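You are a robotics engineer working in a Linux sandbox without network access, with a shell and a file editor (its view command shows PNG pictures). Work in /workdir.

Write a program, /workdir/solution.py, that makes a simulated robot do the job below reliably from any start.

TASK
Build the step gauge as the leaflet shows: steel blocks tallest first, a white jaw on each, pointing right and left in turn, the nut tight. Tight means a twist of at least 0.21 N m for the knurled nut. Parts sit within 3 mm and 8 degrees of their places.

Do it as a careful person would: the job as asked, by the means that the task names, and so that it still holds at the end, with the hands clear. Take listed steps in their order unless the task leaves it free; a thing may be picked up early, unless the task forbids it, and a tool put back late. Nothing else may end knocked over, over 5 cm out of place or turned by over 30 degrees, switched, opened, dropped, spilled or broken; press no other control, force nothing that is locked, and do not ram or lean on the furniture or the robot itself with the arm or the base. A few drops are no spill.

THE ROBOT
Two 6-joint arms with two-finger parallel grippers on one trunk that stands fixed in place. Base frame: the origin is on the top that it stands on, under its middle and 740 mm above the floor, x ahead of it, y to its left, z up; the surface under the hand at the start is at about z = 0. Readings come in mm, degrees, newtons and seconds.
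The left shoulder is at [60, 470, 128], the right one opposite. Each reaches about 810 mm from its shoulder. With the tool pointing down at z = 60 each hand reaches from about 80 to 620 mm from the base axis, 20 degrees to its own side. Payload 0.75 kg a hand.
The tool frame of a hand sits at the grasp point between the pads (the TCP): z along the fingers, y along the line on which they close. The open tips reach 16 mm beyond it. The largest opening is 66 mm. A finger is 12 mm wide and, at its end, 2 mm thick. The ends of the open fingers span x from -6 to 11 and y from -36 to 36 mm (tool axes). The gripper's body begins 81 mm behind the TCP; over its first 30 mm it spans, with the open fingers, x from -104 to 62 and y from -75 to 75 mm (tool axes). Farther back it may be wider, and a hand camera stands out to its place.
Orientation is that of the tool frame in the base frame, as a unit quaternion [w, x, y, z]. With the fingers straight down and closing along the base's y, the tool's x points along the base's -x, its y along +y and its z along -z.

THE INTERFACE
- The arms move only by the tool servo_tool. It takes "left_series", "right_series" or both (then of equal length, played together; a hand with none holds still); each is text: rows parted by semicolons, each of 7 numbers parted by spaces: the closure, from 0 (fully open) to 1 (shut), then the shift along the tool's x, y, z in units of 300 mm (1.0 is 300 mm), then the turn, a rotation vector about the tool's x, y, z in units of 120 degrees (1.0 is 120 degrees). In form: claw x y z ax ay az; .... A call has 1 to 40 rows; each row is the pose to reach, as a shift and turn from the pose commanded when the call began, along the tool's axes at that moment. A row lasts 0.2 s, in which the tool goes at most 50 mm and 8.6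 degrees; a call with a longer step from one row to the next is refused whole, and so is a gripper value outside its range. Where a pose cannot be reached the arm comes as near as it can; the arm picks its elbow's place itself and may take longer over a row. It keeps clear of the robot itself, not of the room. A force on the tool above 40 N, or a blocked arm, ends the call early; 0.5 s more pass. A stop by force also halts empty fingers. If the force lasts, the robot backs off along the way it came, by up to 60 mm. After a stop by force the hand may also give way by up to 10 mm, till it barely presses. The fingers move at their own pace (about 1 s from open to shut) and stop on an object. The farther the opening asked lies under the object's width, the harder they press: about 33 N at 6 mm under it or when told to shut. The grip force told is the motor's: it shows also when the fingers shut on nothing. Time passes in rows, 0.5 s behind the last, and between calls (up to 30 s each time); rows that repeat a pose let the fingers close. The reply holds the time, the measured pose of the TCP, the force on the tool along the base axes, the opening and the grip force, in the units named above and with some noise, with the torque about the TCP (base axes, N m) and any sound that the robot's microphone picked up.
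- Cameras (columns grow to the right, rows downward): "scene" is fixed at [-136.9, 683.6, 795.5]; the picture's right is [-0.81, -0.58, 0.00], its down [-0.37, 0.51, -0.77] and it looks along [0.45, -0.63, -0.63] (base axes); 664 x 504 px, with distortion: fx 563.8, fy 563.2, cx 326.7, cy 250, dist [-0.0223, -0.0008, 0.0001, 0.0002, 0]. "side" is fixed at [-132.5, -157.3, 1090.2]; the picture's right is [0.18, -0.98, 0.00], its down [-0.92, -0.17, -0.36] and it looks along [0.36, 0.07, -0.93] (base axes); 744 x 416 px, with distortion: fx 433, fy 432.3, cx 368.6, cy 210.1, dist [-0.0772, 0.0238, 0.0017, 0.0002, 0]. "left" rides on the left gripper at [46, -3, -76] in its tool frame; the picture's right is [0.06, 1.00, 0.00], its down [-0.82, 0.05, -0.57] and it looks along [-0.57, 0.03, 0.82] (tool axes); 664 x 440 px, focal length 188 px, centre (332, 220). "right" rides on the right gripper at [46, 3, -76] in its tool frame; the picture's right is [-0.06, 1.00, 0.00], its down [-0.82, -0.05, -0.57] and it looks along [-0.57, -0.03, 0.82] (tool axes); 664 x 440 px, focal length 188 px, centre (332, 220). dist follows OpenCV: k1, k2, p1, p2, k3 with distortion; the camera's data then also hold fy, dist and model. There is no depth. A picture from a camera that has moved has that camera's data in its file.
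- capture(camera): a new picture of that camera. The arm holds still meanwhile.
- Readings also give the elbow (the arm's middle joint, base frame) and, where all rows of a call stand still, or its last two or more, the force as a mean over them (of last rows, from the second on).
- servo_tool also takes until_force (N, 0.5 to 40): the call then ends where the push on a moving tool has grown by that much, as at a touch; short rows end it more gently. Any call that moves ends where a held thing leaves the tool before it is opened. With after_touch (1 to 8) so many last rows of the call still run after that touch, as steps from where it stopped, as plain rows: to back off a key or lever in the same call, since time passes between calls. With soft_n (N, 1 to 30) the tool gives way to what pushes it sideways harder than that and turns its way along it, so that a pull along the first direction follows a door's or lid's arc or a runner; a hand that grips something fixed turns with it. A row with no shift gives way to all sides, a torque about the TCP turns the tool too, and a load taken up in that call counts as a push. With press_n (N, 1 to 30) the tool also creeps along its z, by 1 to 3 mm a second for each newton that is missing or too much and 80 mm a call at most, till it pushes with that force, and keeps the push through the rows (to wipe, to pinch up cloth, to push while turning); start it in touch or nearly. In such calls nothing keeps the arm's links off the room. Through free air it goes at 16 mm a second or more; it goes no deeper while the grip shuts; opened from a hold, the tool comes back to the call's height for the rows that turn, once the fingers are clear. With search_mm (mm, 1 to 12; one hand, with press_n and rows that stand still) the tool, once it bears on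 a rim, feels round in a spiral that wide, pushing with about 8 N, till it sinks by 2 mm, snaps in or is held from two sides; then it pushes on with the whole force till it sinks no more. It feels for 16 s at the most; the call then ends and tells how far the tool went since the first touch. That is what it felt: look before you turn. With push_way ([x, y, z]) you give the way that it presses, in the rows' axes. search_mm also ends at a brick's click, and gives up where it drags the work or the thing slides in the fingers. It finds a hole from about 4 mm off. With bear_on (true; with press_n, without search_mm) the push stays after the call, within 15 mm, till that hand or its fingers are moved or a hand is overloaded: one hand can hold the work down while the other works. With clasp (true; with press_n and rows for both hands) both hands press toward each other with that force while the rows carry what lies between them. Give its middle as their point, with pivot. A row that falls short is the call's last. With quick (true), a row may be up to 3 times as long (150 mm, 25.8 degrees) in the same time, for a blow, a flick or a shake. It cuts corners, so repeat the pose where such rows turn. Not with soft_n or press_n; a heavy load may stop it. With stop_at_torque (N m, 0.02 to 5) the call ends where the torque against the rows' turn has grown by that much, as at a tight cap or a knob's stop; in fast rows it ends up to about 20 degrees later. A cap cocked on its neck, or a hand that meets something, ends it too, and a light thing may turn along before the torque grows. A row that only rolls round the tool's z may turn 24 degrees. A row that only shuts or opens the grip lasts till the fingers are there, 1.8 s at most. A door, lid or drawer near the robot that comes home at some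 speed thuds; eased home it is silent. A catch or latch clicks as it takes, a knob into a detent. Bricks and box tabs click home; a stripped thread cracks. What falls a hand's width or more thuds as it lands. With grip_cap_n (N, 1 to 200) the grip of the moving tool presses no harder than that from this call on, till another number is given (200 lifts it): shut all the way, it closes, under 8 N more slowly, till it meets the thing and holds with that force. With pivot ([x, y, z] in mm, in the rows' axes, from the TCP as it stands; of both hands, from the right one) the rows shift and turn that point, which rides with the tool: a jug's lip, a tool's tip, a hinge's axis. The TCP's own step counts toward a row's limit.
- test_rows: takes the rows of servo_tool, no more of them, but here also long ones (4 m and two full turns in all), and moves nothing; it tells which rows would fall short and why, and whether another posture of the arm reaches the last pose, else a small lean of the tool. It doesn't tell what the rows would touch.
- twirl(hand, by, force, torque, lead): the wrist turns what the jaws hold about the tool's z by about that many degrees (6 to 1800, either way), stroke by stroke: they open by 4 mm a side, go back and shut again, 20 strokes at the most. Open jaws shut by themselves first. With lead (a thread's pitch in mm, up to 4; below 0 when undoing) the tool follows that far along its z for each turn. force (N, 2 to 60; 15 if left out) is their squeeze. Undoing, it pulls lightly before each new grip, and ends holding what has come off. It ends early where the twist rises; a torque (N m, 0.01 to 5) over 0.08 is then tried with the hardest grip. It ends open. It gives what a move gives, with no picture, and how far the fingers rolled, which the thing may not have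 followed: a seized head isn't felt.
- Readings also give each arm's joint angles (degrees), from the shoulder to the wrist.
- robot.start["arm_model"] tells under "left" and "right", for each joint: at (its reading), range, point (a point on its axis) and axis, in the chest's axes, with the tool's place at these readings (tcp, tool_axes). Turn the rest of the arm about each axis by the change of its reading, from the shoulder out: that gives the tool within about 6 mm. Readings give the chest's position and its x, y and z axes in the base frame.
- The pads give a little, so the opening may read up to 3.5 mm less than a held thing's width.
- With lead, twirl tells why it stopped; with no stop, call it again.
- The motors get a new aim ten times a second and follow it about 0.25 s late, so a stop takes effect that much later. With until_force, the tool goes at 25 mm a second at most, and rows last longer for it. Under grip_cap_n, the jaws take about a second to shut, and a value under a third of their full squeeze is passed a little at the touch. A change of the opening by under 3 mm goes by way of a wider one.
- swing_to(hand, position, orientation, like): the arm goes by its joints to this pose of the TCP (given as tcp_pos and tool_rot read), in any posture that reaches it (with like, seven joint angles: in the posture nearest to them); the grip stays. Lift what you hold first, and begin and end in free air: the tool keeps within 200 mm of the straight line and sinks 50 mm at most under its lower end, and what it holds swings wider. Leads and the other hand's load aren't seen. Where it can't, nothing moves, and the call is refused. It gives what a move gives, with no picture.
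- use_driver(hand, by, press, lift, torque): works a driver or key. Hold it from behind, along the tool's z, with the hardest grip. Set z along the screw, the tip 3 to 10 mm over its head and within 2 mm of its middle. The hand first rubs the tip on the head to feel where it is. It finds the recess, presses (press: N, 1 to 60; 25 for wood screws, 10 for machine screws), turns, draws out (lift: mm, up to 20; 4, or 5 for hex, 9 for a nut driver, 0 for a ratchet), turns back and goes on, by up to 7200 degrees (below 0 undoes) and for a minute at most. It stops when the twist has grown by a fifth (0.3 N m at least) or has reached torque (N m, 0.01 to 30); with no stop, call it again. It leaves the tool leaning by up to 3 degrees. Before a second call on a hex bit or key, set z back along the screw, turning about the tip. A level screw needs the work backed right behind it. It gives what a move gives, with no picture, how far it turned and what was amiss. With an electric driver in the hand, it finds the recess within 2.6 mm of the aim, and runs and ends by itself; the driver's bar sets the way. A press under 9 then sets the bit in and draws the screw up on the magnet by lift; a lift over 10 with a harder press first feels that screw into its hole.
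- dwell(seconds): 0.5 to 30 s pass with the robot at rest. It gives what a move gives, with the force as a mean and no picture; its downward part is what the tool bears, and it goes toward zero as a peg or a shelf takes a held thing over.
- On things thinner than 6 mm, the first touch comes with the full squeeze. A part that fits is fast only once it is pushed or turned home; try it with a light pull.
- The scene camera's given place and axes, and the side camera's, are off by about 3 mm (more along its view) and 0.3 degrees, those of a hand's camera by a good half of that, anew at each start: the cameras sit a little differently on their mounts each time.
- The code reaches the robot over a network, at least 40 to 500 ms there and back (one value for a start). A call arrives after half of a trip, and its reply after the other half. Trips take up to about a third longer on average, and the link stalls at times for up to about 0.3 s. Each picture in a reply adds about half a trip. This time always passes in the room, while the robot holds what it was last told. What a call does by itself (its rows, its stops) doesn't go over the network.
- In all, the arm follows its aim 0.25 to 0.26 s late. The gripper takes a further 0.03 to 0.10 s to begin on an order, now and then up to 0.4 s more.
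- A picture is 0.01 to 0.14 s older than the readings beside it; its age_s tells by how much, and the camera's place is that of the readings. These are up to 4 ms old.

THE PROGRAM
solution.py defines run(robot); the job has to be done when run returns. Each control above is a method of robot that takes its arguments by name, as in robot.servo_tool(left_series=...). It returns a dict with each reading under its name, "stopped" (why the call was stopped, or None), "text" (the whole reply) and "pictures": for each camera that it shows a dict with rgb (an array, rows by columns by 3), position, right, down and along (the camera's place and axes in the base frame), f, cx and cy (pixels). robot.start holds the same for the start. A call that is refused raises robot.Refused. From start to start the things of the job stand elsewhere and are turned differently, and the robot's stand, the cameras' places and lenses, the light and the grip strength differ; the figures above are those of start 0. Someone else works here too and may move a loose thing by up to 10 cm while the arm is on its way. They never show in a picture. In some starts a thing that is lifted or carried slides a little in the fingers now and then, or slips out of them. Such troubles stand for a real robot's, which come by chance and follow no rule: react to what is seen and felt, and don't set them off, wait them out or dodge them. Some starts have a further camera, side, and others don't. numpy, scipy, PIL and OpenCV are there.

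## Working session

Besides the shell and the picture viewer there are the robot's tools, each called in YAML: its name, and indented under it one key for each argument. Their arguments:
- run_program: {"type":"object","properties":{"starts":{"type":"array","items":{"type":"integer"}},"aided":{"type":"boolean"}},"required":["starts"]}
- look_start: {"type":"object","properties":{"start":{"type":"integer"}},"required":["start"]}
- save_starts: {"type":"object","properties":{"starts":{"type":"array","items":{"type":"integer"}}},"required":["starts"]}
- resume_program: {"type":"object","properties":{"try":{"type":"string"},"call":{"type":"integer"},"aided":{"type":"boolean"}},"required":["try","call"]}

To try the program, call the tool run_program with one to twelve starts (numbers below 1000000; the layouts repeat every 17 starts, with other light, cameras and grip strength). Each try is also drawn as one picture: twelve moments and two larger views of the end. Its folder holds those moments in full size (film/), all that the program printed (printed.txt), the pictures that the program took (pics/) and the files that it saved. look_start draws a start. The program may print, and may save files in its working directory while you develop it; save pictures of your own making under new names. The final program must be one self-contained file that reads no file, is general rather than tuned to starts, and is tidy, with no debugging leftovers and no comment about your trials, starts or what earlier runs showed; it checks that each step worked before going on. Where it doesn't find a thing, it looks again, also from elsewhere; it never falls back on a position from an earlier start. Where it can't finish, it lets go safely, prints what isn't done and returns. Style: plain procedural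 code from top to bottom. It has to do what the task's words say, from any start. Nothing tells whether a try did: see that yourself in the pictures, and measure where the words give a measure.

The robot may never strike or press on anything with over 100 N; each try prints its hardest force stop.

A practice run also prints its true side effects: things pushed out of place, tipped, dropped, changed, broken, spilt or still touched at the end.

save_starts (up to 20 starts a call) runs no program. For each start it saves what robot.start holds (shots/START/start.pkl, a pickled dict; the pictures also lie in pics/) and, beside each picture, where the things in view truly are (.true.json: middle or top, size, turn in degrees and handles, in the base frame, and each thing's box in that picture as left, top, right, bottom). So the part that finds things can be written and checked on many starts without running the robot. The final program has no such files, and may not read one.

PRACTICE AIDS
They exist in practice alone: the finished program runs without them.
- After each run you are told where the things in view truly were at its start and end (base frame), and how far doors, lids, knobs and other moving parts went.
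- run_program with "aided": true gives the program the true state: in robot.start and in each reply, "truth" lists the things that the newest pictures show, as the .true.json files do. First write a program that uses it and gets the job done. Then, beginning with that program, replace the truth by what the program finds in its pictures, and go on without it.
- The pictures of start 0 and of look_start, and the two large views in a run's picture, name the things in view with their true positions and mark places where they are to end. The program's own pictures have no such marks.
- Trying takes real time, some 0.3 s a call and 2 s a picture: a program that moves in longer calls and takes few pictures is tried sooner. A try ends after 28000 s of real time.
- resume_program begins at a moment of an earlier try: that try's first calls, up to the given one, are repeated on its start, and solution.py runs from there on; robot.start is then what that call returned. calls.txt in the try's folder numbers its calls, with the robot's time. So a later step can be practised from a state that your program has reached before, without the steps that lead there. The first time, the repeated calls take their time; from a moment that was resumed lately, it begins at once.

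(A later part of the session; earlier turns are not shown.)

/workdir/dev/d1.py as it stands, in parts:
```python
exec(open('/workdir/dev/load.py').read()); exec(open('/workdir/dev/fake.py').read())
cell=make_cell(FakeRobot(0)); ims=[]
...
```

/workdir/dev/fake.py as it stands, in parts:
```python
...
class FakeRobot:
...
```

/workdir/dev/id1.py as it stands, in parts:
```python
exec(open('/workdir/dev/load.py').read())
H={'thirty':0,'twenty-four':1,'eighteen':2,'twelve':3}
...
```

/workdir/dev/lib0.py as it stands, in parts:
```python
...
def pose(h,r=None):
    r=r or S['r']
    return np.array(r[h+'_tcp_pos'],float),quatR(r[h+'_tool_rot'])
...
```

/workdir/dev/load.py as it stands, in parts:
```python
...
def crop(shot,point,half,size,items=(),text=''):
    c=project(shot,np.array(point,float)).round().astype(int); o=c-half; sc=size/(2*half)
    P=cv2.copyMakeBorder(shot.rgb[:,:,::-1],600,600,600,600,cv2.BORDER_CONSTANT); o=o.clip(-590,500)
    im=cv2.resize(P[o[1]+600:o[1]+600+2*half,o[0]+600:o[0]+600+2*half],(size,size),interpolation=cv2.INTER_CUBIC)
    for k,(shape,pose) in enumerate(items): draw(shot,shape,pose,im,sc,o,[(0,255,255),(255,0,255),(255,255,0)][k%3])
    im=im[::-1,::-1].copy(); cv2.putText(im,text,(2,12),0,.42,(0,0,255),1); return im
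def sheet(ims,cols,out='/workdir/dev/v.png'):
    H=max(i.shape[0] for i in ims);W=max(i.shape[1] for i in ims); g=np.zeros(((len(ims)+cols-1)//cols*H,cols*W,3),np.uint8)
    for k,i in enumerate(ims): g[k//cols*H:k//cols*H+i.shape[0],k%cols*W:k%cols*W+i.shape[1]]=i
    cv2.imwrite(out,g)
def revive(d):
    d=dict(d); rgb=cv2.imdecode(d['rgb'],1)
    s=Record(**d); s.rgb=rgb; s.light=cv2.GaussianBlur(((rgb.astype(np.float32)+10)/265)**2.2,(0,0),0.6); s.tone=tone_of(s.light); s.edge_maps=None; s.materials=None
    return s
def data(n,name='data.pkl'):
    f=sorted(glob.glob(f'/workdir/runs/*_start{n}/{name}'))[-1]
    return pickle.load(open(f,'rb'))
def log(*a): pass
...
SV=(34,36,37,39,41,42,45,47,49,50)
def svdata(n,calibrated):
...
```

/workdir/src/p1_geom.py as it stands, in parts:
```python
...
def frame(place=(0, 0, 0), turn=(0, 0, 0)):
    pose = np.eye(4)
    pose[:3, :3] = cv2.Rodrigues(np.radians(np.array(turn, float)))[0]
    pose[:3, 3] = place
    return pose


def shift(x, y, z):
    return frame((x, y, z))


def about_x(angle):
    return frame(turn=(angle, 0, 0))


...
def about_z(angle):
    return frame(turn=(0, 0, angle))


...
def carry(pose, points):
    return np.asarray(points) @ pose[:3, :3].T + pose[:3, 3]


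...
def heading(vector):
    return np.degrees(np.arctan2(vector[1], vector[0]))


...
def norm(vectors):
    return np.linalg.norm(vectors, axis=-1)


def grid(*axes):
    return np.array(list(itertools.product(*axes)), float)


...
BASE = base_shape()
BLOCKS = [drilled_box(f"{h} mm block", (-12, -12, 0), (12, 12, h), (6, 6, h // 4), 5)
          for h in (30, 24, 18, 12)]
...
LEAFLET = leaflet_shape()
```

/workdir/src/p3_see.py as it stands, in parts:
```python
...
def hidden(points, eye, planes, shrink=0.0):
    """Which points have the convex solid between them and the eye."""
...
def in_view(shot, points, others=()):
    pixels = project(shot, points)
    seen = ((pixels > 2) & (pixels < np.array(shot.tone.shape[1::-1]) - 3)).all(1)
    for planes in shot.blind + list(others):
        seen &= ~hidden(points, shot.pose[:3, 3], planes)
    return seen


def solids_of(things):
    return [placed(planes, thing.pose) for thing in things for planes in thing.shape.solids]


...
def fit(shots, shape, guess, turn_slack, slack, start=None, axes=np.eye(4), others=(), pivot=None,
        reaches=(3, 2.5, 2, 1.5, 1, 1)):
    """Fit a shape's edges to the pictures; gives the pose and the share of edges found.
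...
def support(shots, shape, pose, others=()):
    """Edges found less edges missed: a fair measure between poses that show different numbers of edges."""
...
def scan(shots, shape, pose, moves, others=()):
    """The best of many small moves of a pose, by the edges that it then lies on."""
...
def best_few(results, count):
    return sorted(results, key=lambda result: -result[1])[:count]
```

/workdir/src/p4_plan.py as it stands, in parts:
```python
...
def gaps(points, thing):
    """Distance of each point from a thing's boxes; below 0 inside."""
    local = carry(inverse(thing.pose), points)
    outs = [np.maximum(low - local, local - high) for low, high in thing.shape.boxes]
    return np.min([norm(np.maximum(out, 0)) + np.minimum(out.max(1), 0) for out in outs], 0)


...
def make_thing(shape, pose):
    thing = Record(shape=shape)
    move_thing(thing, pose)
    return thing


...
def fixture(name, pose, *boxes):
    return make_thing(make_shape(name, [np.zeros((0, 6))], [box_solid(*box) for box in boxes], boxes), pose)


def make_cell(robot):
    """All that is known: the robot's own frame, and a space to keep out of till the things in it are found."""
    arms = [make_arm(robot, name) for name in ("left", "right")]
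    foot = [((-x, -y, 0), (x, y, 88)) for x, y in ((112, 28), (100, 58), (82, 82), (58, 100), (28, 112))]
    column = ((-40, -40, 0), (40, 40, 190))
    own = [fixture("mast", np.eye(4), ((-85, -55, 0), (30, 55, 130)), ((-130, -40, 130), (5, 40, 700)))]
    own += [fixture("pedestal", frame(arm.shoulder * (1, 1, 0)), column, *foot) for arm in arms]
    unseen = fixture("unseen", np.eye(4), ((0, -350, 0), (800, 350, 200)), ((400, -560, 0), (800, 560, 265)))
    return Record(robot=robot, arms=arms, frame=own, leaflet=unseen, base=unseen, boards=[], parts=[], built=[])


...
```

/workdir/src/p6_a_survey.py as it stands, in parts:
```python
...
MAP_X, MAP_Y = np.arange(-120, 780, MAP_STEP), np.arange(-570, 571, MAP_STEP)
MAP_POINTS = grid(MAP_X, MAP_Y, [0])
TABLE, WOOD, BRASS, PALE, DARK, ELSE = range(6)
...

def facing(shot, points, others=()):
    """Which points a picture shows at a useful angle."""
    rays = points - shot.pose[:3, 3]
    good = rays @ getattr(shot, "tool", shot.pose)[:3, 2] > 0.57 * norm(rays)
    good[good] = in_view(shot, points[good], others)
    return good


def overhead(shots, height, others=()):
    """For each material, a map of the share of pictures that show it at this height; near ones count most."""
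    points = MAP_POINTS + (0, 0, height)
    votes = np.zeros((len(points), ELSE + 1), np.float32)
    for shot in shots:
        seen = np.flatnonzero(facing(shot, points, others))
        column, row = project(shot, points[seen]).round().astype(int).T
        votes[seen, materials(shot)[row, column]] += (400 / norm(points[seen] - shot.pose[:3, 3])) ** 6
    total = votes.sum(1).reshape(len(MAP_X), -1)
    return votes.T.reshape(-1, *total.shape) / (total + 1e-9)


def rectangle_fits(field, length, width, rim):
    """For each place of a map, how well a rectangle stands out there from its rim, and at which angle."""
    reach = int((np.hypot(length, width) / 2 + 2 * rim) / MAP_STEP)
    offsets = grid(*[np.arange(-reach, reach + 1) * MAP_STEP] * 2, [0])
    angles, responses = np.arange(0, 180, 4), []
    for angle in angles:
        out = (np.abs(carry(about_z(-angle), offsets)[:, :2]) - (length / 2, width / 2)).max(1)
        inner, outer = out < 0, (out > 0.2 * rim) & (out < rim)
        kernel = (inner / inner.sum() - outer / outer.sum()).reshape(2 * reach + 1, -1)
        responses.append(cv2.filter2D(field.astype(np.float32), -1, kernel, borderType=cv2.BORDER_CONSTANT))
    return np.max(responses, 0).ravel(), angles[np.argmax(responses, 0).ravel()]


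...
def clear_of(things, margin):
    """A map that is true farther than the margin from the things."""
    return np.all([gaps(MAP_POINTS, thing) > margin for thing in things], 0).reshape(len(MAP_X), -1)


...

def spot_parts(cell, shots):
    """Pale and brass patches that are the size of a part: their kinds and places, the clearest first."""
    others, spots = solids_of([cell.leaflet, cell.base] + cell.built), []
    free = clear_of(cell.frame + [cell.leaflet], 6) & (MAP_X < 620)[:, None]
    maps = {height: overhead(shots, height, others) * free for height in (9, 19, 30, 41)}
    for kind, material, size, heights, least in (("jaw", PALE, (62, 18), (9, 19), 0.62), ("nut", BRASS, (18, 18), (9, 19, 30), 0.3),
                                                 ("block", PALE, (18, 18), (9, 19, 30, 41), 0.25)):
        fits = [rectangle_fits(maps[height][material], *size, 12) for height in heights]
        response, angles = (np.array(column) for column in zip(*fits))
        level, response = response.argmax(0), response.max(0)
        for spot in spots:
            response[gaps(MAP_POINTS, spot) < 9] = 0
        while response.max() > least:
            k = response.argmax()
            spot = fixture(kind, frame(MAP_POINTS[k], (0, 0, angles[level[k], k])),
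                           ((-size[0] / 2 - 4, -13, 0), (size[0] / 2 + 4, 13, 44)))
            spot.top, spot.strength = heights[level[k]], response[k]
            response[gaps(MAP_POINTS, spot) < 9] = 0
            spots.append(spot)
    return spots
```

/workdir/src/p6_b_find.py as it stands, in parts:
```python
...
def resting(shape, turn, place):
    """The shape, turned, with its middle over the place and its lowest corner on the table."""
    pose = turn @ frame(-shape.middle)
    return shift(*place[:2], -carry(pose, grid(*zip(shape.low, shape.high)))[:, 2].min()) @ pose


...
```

View /workdir/dev/v.png

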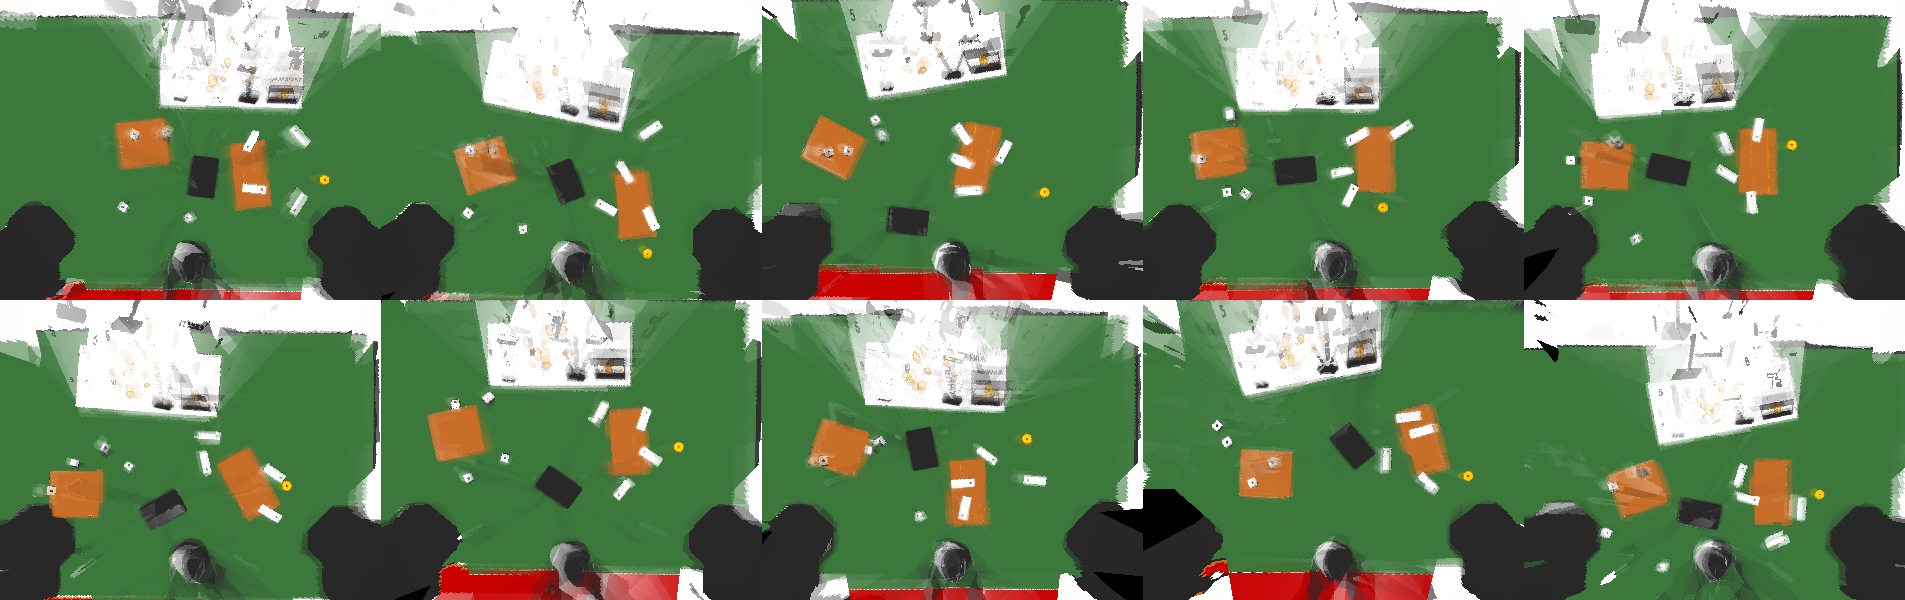

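```bash
cd /workdir && python3 - <<'E'
p='src/p6_a_survey.py'; s=open(p).read()
s=s.replace('''def facing(shot, points, others=()):''','''def facing(shot, points):''').replace("in_view(shot, points[good], others)\n","in_view(shot, points[good])\n")
s=s.replace('''        seen = np.flatnonzero(facing(shot, points, others))
''','''        eye, seen = shot.pose[:3, 3], np.flatnonzero(facing(shot, points))
        for planes in others:
            seen = seen[~hidden(eye + (points[seen] - eye) * eye[2] / (eye[2] - height), eye, planes, -5)]
''').replace("(400 / norm(points[seen] - shot.pose[:3, 3]))","(400 / norm(points[seen] - eye))")
s=s.replace('''at this height; near ones count most."""''','''at this height.

    Near pictures count most, and where they show one of the other solids they don't count."""''')
s=s[:s.index('def spot_parts')]+'''def patch_map(cell, shots):
    """For each place of the map, how much it looks like the middle of a loose part."""
    others = solids_of([cell.frame[0], cell.leaflet] + cell.built)
    responses = []
    for height in (9, 19, 30, 41):
        shares = overhead(shots, height, others)
        responses += [rectangle_fits(shares[PALE] + 1.2 * shares[BRASS], 18, 18, 12)[0],
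                      1.2 * rectangle_fits(shares[PALE], 62, 18, 12)[0] * (height < 25)]
    within = (np.abs(MAP_POINTS[:, :2] - (250, 0)) < (320, 490)).all(1)
    return np.max(responses, 0) * within * clear_of(cell.frame + [cell.leaflet], 8).ravel()
'''
s=s.replace("angles, responses = np.arange(0, 180, 4), []","angles, responses = np.arange(0, 90 if length == width else 180, min(15, 600 // length + 2)), []")
open(p,'w').write(s)
p='src/p4_plan.py'; s=open(p).read()
s=s.replace('''fixture("mast", np.eye(4), ((-85, -55, 0), (30, 55, 130)), ((-130, -40, 130), (5, 40, 700)))]''','''fixture("mast", np.eye(4), ((-60, -40, 0), (52, 40, 70)), ((-85, -55, 0), (30, 55, 130)),
                   ((-130, -40, 130), (5, 40, 700)))]''')
open(p,'w').write(s)
E
cat > dev/d2.py <<'E'
exec(open('/workdir/dev/load.py').read()); exec(open('/workdir/dev/fake.py').read())
cell=make_cell(FakeRobot(0)); ims=[]
for n in SV:
    D=svdata(n,True); S=D['survey']+D['cal']; cell.base=make_thing(BASE,D['base']); cell.leaflet=make_thing(LEAFLET,D['pose']('leaf')); t1=time.time()
    R=patch_map(cell,S); o=[]; ims.append((R.reshape(len(MAP_X),-1).clip(0,1)*255).astype(np.uint8)[::-1,::-1,None].repeat(3,2))
    P=[t for t in D['truth'] if t['name'].endswith(('block','jaw','nut'))]
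    while R.max()>0.45:
        k=R.argmax(); p=MAP_POINTS[k]
        t=min(P,key=lambda t:norm(p[:2]-t['centre'][:2])); d=norm(p[:2]-t['centre'][:2])
        if d<30 and not t.get('done'):
            t['done']=1; o.append('%s%.2f/%.0f'%(t['name'].split()[-1][0],R[k],d))
            R[gaps(MAP_POINTS,fixture('',shift(*t['centre'][:2],0)@about_z(t['yaw']),((-t['size'][0]/2,-12,0),(t['size'][0]/2,12,9))))<12]=0
        else: o.append('!%.2f(%d,%d)'%(R[k],*p[:2]))
        R[norm(MAP_POINTS-p)<20]=0
    print(n,sum(t.get('done',0) for t in P),' '.join(o[:15]),'%.1fs'%(time.time()-t1))
sheet(ims,5)
E
OMP_NUM_THREADS=1 python3 dev/d2.py; cat dev/id1.py
```

```text
34 9 j1.04/5 j0.94/6 n0.93/6 j0.88/5 j0.80/4 b0.78/5 !0.76(-69,372) b0.76/2 b0.75/3 b0.74/1 !0.54(-45,339) 9.2s
36 9 j0.96/5 j0.92/7 n0.88/8 j0.86/8 !0.83(-60,72) j0.83/10 b0.77/4 b0.77/3 b0.70/1 b0.68/3 8.2s
37 9 j0.95/2 n0.93/2 j0.89/3 j0.86/4 j0.83/2 b0.75/2 b0.73/2 b0.71/6 b0.71/6 !0.70(-45,-348) !0.66(-66,-321) !0.63(-45,-318) !0.53(567,-486) !0.52(-66,-372) !0.46(-66,-345) 8.5s
39 9 j1.00/3 j0.98/4 j0.90/6 n0.89/4 j0.82/4 b0.74/8 b0.74/7 b0.71/4 b0.70/8 !0.70(-21,-306) !0.59(-42,-303) !0.57(-63,-327) !0.54(-63,-303) 10.3s
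41 9 j1.00/7 j0.88/5 n0.87/4 j0.87/6 j0.80/9 b0.79/4 b0.77/8 b0.75/6 b0.73/5 !0.50(-69,-309) 8.7s
42 9 j0.95/5 j0.91/3 j0.91/4 n0.88/6 j0.86/3 b0.86/2 b0.76/3 b0.74/2 b0.72/4 !0.64(564,-471) !0.50(249,-54) 9.5s
45 9 n0.95/5 j0.93/4 j0.92/3 !0.87(63,342) j0.87/4 j0.79/5 b0.77/1 !0.74(-15,-333) b0.74/5 b0.73/4 b0.68/2 !0.68(-39,-360) !0.65(-63,-384) !0.62(-36,-330) !0.59(-60,-411) 8.9s
47 9 j0.98/2 j0.98/3 j0.95/2 j0.89/1 n0.88/0 b0.79/2 b0.76/2 b0.76/6 !0.73(-30,-330) b0.69/4 !0.62(-69,-330) !0.62(-66,-354) !0.54(-48,324) !0.52(-21,87) !0.51(-51,-339) 8.2s
49 9 n0.99/2 !0.87(-27,324) j0.86/3 j0.86/7 j0.85/3 j0.80/2 b0.76/2 b0.75/1 !0.72(-66,378) b0.72/1 !0.71(-45,351) !0.64(-66,321) !0.63(9,-81) b0.62/3 !0.54(-69,342) 9.9s
50 9 !0.97(-66,330) j0.96/6 j0.95/6 n0.94/2 !0.89(-48,306) j0.81/4 b0.76/3 b0.72/6 j0.72/0 b0.70/8 b0.64/6 !0.64(75,345) !0.51(87,-180) 9.5s
exec(open('/workdir/dev/load.py').read())
H={'thirty':0,'twenty-four':1,'eighteen':2,'twelve':3}
rng=np.random.default_rng(0); ims=[]
what=sys.argv[1]
for n in map(int,sys.argv[2:]):
    D=data(n)
    for t,sh in D['close']:
        S=[revive(d) for d in sh]; c=np.array(t['centre']); near=c+rng.uniform(-9,9,3); t0=time.time()
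        if not S: print(n,t['name'],'no views'); continue
        if 'jaw' in t['name'] and what=='j':
            P,s=identify_jaw(S,near,15,())
            print(n,'jaw %.2f'%s,(carry(P,JAW.middle)-c).round(1),'yaw',round((heading(P[:,0])-t['yaw']+180)%360-180,1),'tilt',round(lean_of(P),1),t['tilt'],'dark %.2f'%darkness(S,P),'%.1fs'%(time.time()-t0))
            ims.append(crop(S[0],c,70,240,[(JAW,P)],'%d %.2f'%(n,s)))
        if 'block' in t['name'] and what=='b':
            k=H[t['name'].split()[0]]; R=[identify_block(S,b,near,15,(),tilted=0<t['tilt']<90) for b in BLOCKS]; P,s=R[k]
            sc=np.array([r[1] for r in R])
            print(n,BLOCKS[k].name[:2],sc,'margin %.2f'%(s-np.delete(sc,k).max()),(carry(P,BLOCKS[k].middle)-c).round(1),'yaw',round((heading(P[:,0])-t['yaw']+45)%90-45,1),'tilt',round(lean_of(P),1),t['tilt'],'%.1fs'%(time.time()-t0))
            ims.append(crop(S[0],c,45,240,[(BLOCKS[k],P)],'%d %.2f'%(n,s)))
sheet(ims,8)
```

```bash
cd /workdir && cat > dev/id2.py <<'E'
exec(open('/workdir/dev/load.py').read())
H={'thirty':0,'twenty-four':1,'eighteen':2,'twelve':3}
rng=np.random.default_rng(0); ims=[]
def cands(S,shape,near,levels):
    out=[]
    for kind,turns in (('up',[about_z(a) for a in range(0,90,9)]),('lie',[about_z(a)@about_x(90) for a in range(0,180,9)])):
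        steps=np.arange(-15,15.1,1.5); moves=grid(steps,steps,[l+d for l in levels for d in(-2,0,2)])
        found=best_few([scan(S,shape,resting(shape,t,near),moves) for t in turns],3)
        for p,_ in found:
            q,sc=fit(S,shape,p,(1,1,6),(4,4,2),reaches=(4,3,2,1.5,1,1))
            low=carry(q,shape.middle)[2]-(shape.height if kind=='up' else 24)/2
            out.append(Record(kind=kind,pose=q,score=sc,sup=support(S,shape,q),dz=min((low-l for l in levels),key=abs)))
    return out
for n in map(int,sys.argv[1:]):
    D=data(n)
    for t,sh in D['close']:
        if 'block' not in t['name']: continue
        S=[revive(d) for d in sh]; c=np.array(t['centre']); near=c+rng.uniform(-8,8,3); t0=time.time()
        if not S: print(n,t['name'],'no views'); continue
        k=H[t['name'].split()[0]]; lev=[round(t['foot_top_z'][0])]
        R=[max(cands(S,b,near,lev),key=lambda r:r.sup-0.3*r.dz**2) for b in BLOCKS]; v=np.array([r.sup-0.3*r.dz**2 for r in R])
        print(n,BLOCKS[k].name[:2],v.round(),'margin %3.0f'%(v[k]-np.delete(v,k).max()),R[k].kind,t['tilt'],'sc %.2f dz %.1f'%(R[k].score,R[k].dz),'yaw %.0f'%((heading(R[k].pose[:,0])-t['yaw']+45)%90-45))
        ims+=[crop(s,c,40,155,[],'%d %s'%(n,BLOCKS[k].name[:2])) for s in S]
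sheet(ims,12)
E
time OMP_NUM_THREADS=1 python3 dev/id2.py 0 4 18 19 20 22 23 24 28
```

```text
0 30 [49. 23. 29. 17.] margin  20 up 0 sc 0.84 dz 0.7 yaw -0
0 24 [38. 52. 33. 30.] margin  14 up 0 sc 0.80 dz -0.0 yaw -1
0 18 [25. 37. 39. 27.] margin   2 up 0 sc 0.82 dz -0.1 yaw -1
0 12 [-0.  7. 33. 44.] margin  11 up 0 sc 0.75 dz 1.1 yaw 0
4 30 [46. 15. 10. 16.] margin  29 up 0 sc 0.77 dz 1.5 yaw 0
4 24 [42. 46. 30. 30.] margin   5 up 0 sc 0.84 dz 1.1 yaw 1
4 18 [19. 40. 26. 42.] margin -16 lie 90 sc 0.83 dz 3.0 yaw -1
4 12 [20. 16. 27. 46.] margin  19 up 0 sc 0.85 dz 0.8 yaw -0
18 18 [ 5. 20. 29. 17.] margin  10 up 0 sc 0.70 dz 0.3 yaw -1
18 30 [34. 20.  4.  0.] margin  14 up 0 sc 0.79 dz -0.1 yaw -0
18 12 [ 5. 14. 30. 36.] margin   5 up 0 sc 0.78 dz -0.6 yaw -1
18 24 [18. 23. 13. 13.] margin   5 up 0 sc 0.71 dz 1.1 yaw -1
19 18 [12. 16. 39. 23.] margin  16 up 0 sc 0.83 dz -0.6 yaw 0
19 30 [25. 21. 10. 11.] margin   4 up 0 sc 0.76 dz 0.3 yaw -0
19 12 [-2.  3. 28. 46.] margin  18 up 0 sc 0.82 dz -1.4 yaw -0
19 24 [14. 27. 23. 14.] margin   4 lie 0 sc 0.73 dz -1.0 yaw -1
20 18 [12. 22. 28. 27.] margin   0 up 0 sc 0.65 dz 0.3 yaw 0
20 30 [34. 25.  6.  1.] margin   8 up 0 sc 0.59 dz -0.1 yaw 0
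20 12 [-4. -6.  8. 34.] margin  26 up 0 sc 0.66 dz 0.1 yaw -1
20 24 [37. 40. 25. 13.] margin   3 up 0 sc 0.70 dz 2.6 yaw -1
22 18 [ 8. 10. 15. 19.] margin  -4 up 0 sc 0.81 dz -0.4 yaw -0
22 30 [26. 30. 26. 21.] margin  -3 lie 90 sc 0.80 dz -1.5 yaw -1
22 12 [ 3. 14. 12. 32.] margin  18 up 0 sc 0.81 dz -0.8 yaw -0
22 24 [28. 28. 27. 27.] margin  -0 up 0 sc 0.81 dz -0.9 yaw -1
23 18 [ 1.  7. 39. 31.] margin   8 up 0 sc 0.77 dz -2.3 yaw -0
23 30 [52. 43. 34. 24.] margin   9 up 0 sc 0.87 dz -1.3 yaw 0
23 12 [ 0. -3. 17. 31.] margin  14 up 0 sc 0.76 dz -0.9 yaw -1
23 24 [19. 33. 23. 20.] margin  10 up 0 sc 0.78 dz -0.8 yaw -0
24 18 [19. 40. 47.  7.] margin   7 up 0 sc 0.81 dz 0.8 yaw -0
24 30 [51. 27.  6.  7.] margin  25 up 0 sc 0.74 dz 1.1 yaw 1
24 12 [ 7.  4. 16. 44.] margin  28 up 0 sc 0.75 dz -1.2 yaw 1
24 24 [28. 62. 38. 23.] margin  24 up 0 sc 0.78 dz -0.5 yaw 1
28 18 [10. 16. 11. 16.] margin  -5 up 37 sc 0.43 dz -1.5 yaw -0
28 30 [39. 22. 18. 17.] margin  17 lie 90 sc 0.75 dz -1.7 yaw -1
28 12 [ 5.  1. 32. 34.] margin   2 up 0 sc 0.71 dz -0.7 yaw -0
28 24 [37. 49. 22. 14.] margin  12 up 0 sc 0.72 dz -0.6 yaw -1
real	0m44.017s
user	0m43.379s
sys	0m0.467s
```

View /workdir/dev/v.png

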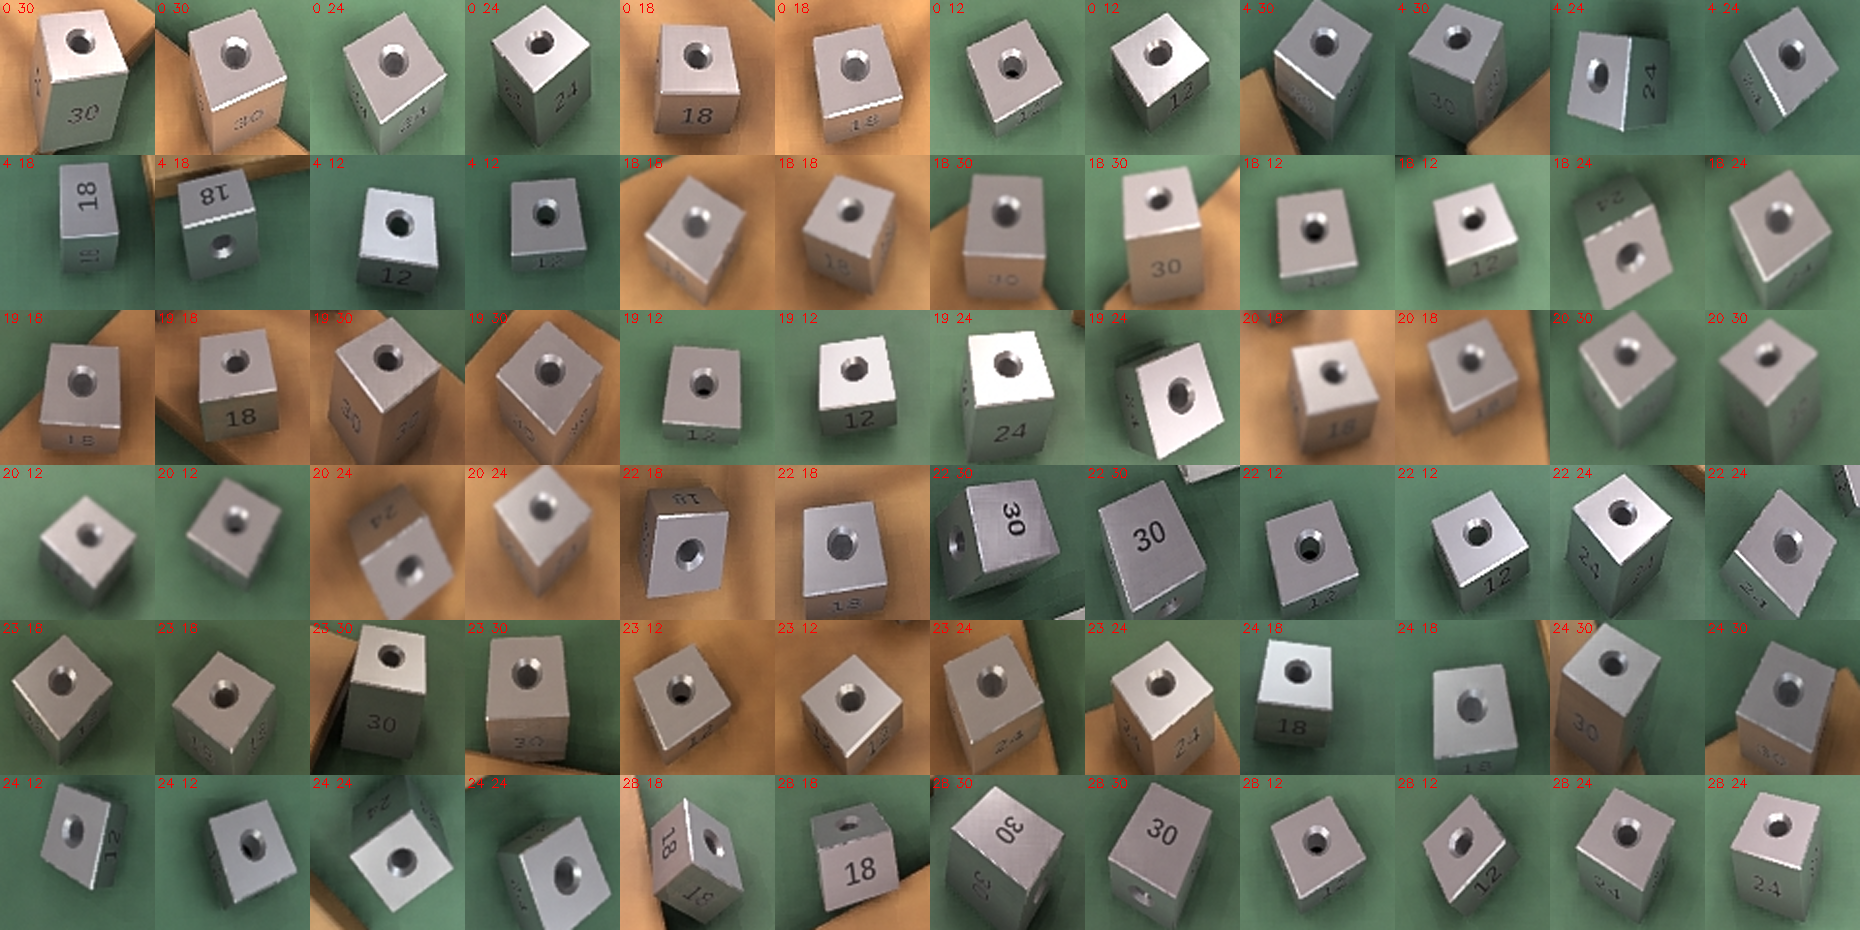

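```bash
cd /workdir && cat > dev/id3.py <<'E'
exec(open('/workdir/dev/load.py').read())
ims=[]
for n in map(int,sys.argv[1:]):
    D=data(n)
    for t,sh in D['close']:
        if 'block' not in t['name']: continue
        for d in sh:
            s=revive(d); L=np.log(s.rgb.astype(np.float32)+10); u=L[...,0]-L[...,1]; v=L[...,2]-L[...,1]
            s.rgb=(np.dstack([u*330+128,0*u+100,v*500+220])).clip(0,255).astype(np.uint8)
            ims.append(crop(s,t['centre'],40,155,[],'%d %s'%(n,t['name'][:8])))
sheet(ims,12)
E
OMP_NUM_THREADS=1 python3 dev/id3.py 0 4 18 19 20 22 23 24 28
```

```text
(no output)
```

View /workdir/dev/v.png

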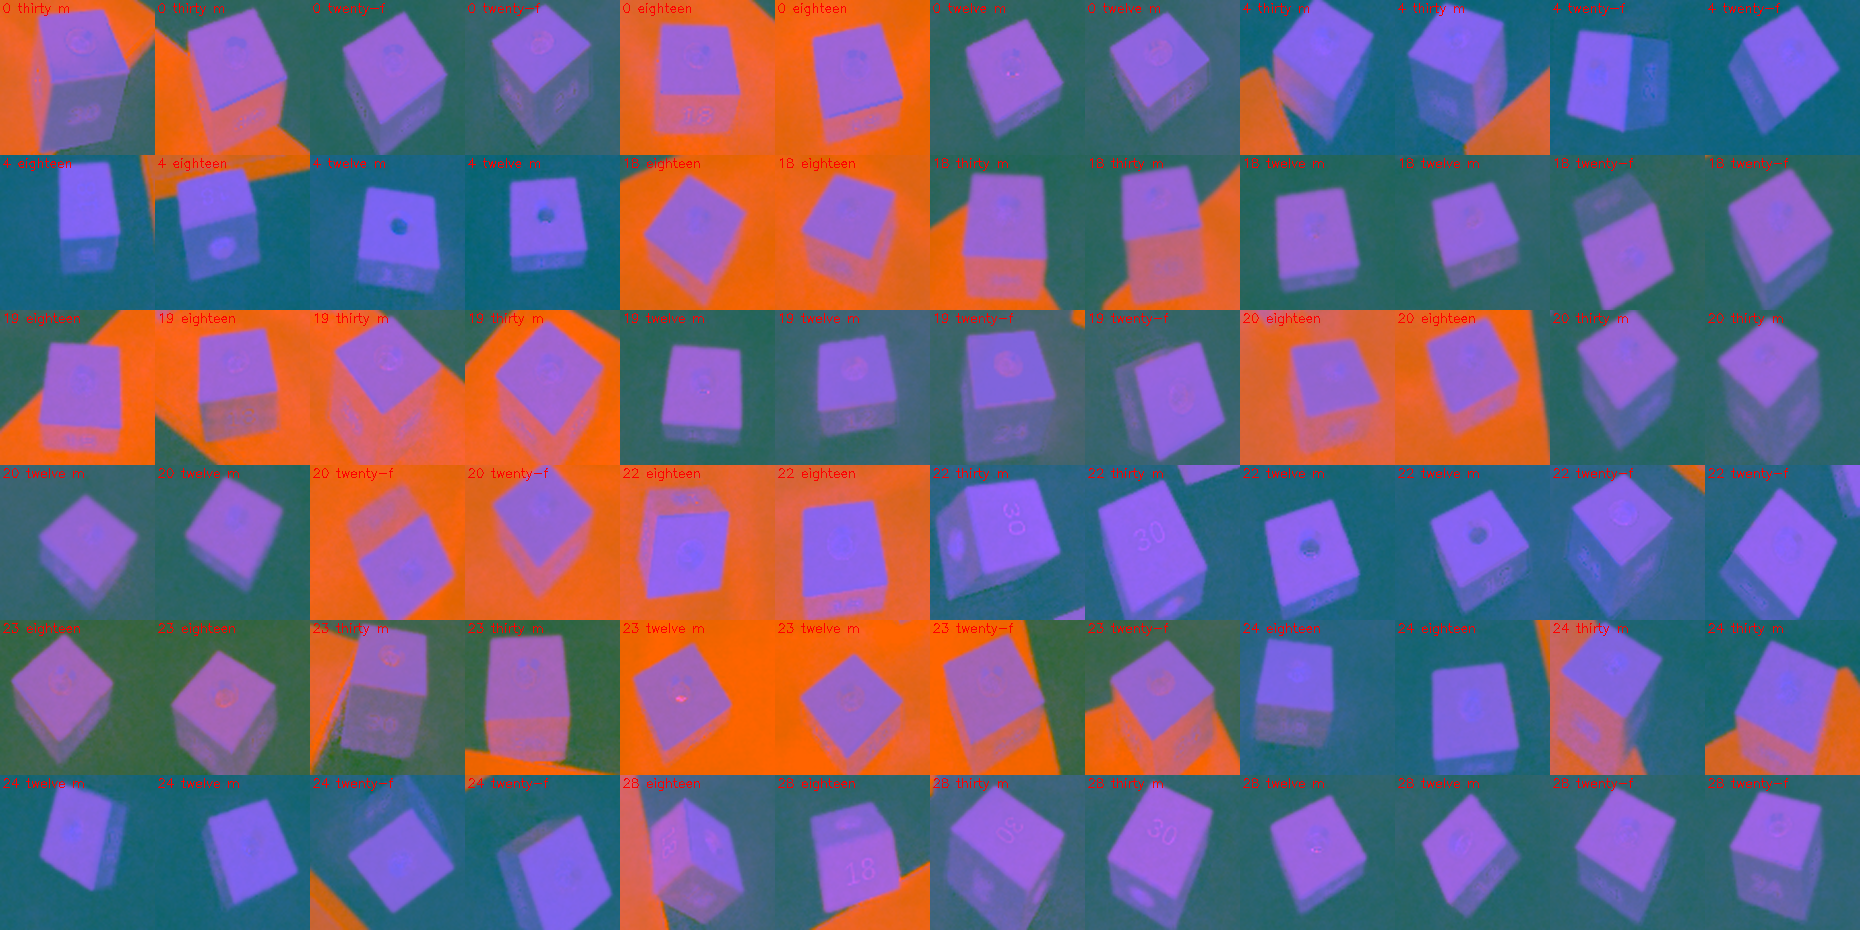

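```bash
cd /workdir && cat > dev/id2.py <<'E'
exec(open('/workdir/dev/load.py').read())
H={'thirty':0,'twenty-four':1,'eighteen':2,'twelve':3}
rng=np.random.default_rng(0); ims=[]
G,LUM,PER=map(float,sys.argv[1:4])
def tinted(shot):
    red,green,blue=np.log(shot.rgb.astype(np.float32)+10).transpose(2,0,1)
    tone=cv2.GaussianBlur(np.dstack([G*(red-green),G*(blue-green),LUM*(green-5)])+20,(0,0),0.7)
    return Record(**{**vars(shot),'tone':tone,'light':(tone/3.6)**(1/.227),'edge_maps':None})
def cands(S,shape,near,levels):
    out=[]
    for kind,turns in (('up',[about_z(a) for a in range(0,90,9)]),('lie',[about_z(a)@about_x(90) for a in range(0,180,9)])):
        steps=np.arange(-15,15.1,1.5); moves=grid(steps,steps,[l+d for l in levels for d in(-2,0,2)])
        found=best_few([scan(S,shape,resting(shape,t,near),moves) for t in turns],2)
        for p,_ in found:
            q,sc=fit(S,shape,p,(1,1,6),(4,4,2),reaches=(4,3,2,1.5,1,1))
            low=carry(q,shape.middle)[2]-(shape.height if kind=='up' else 24)/2
            sup=sum(support([s],shape,fit([s],shape,q,0.5,PER,reaches=(2,1.5,1))[0]) for s in S) if PER else support(S,shape,q)
            out.append(Record(kind=kind,pose=q,score=sc,sup=sup,dz=min((low-l for l in levels),key=abs)))
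    return out
M=[]
for n in (0,4,18,19,20,22,23,24,28):
    D=data(n); o=''
    for t,sh in D['close']:
        if 'block' not in t['name'] or t['tilt']==37: continue
        S=[tinted(revive(d)) for d in sh]; c=np.array(t['centre']); near=c+rng.uniform(-8,8,3); t0=time.time()
        k=H[t['name'].split()[0]]; lev=[round(t['foot_top_z'][0])]
        R=[max(cands(S,b,near,lev),key=lambda r:r.sup-0.3*r.dz**2) for b in BLOCKS]; v=np.array([r.sup-0.3*r.dz**2 for r in R])
        M.append(v[k]-np.delete(v,k).max())
        o+=' | %s %3.0f %3.0f %s'%(BLOCKS[k].name[:2],v[k],M[-1],'ok' if (R[k].kind=='lie')==(t['tilt']==90) else 'XX')
    if len(sys.argv)>4: print(n,o)
print(sys.argv[1:4],np.sort(M).round().astype(int)[:14],np.median(M))
E
export OMP_NUM_THREADS=1; (python3 dev/id2.py 2 0.3 0; python3 dev/id2.py 2 0.3 1 v ) & (python3 dev/id2.py 1.2 0.3 1;  python3 dev/id2.py 2 0 1); wait
```

```text
['2', '0.3', '0'] [-33 -16 -11  -6  -2  -2  -2  -2  -1  -1   1   2   3   4] 7.438293470154203
['1.2', '0.3', '1'] [ 5  6  7 10 10 10 11 12 13 15 15 15 15 17] 17.68129088029815
0  | 30  59  28 ok | 24  46  20 ok | 18  51  11 ok | 12  42  21 ok
4  | 30  46  26 ok | 24  59  22 XX | 18  51   9 ok | 12  46  11 ok
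18  | 18  35  17 ok | 30  43  23 ok | 12  33  16 ok | 24  40  11 XX
19  | 18  46  19 ok | 30  40  24 ok | 12  37  23 ok | 24  40  22 ok
20  | 18  23   8 ok | 30  26  24 ok | 12  20  16 ok | 24  33   4 XX
22  | 18  51  18 ok | 30  61  23 ok | 12  44  23 ok | 24  49  19 XX
23  | 18  45  25 ok | 30  52  18 ok | 12  41  30 ok | 24  50  18 ok
24  | 18  42   8 ok | 30  39  23 ok | 12  38  25 ok | 24  36  17 ok
28  | 30  51  25 ok | 12  42  20 ok | 24  42  21 ok
['2', '0.3', '1'] [ 4  8  8  9 11 11 11 16 16 17 17 18 18 18] 20.271265617774247
['2', '0', '1'] [ 3  5  5  6  7 12 13 13 13 14 15 16 16 16] 17.969365393844097
```

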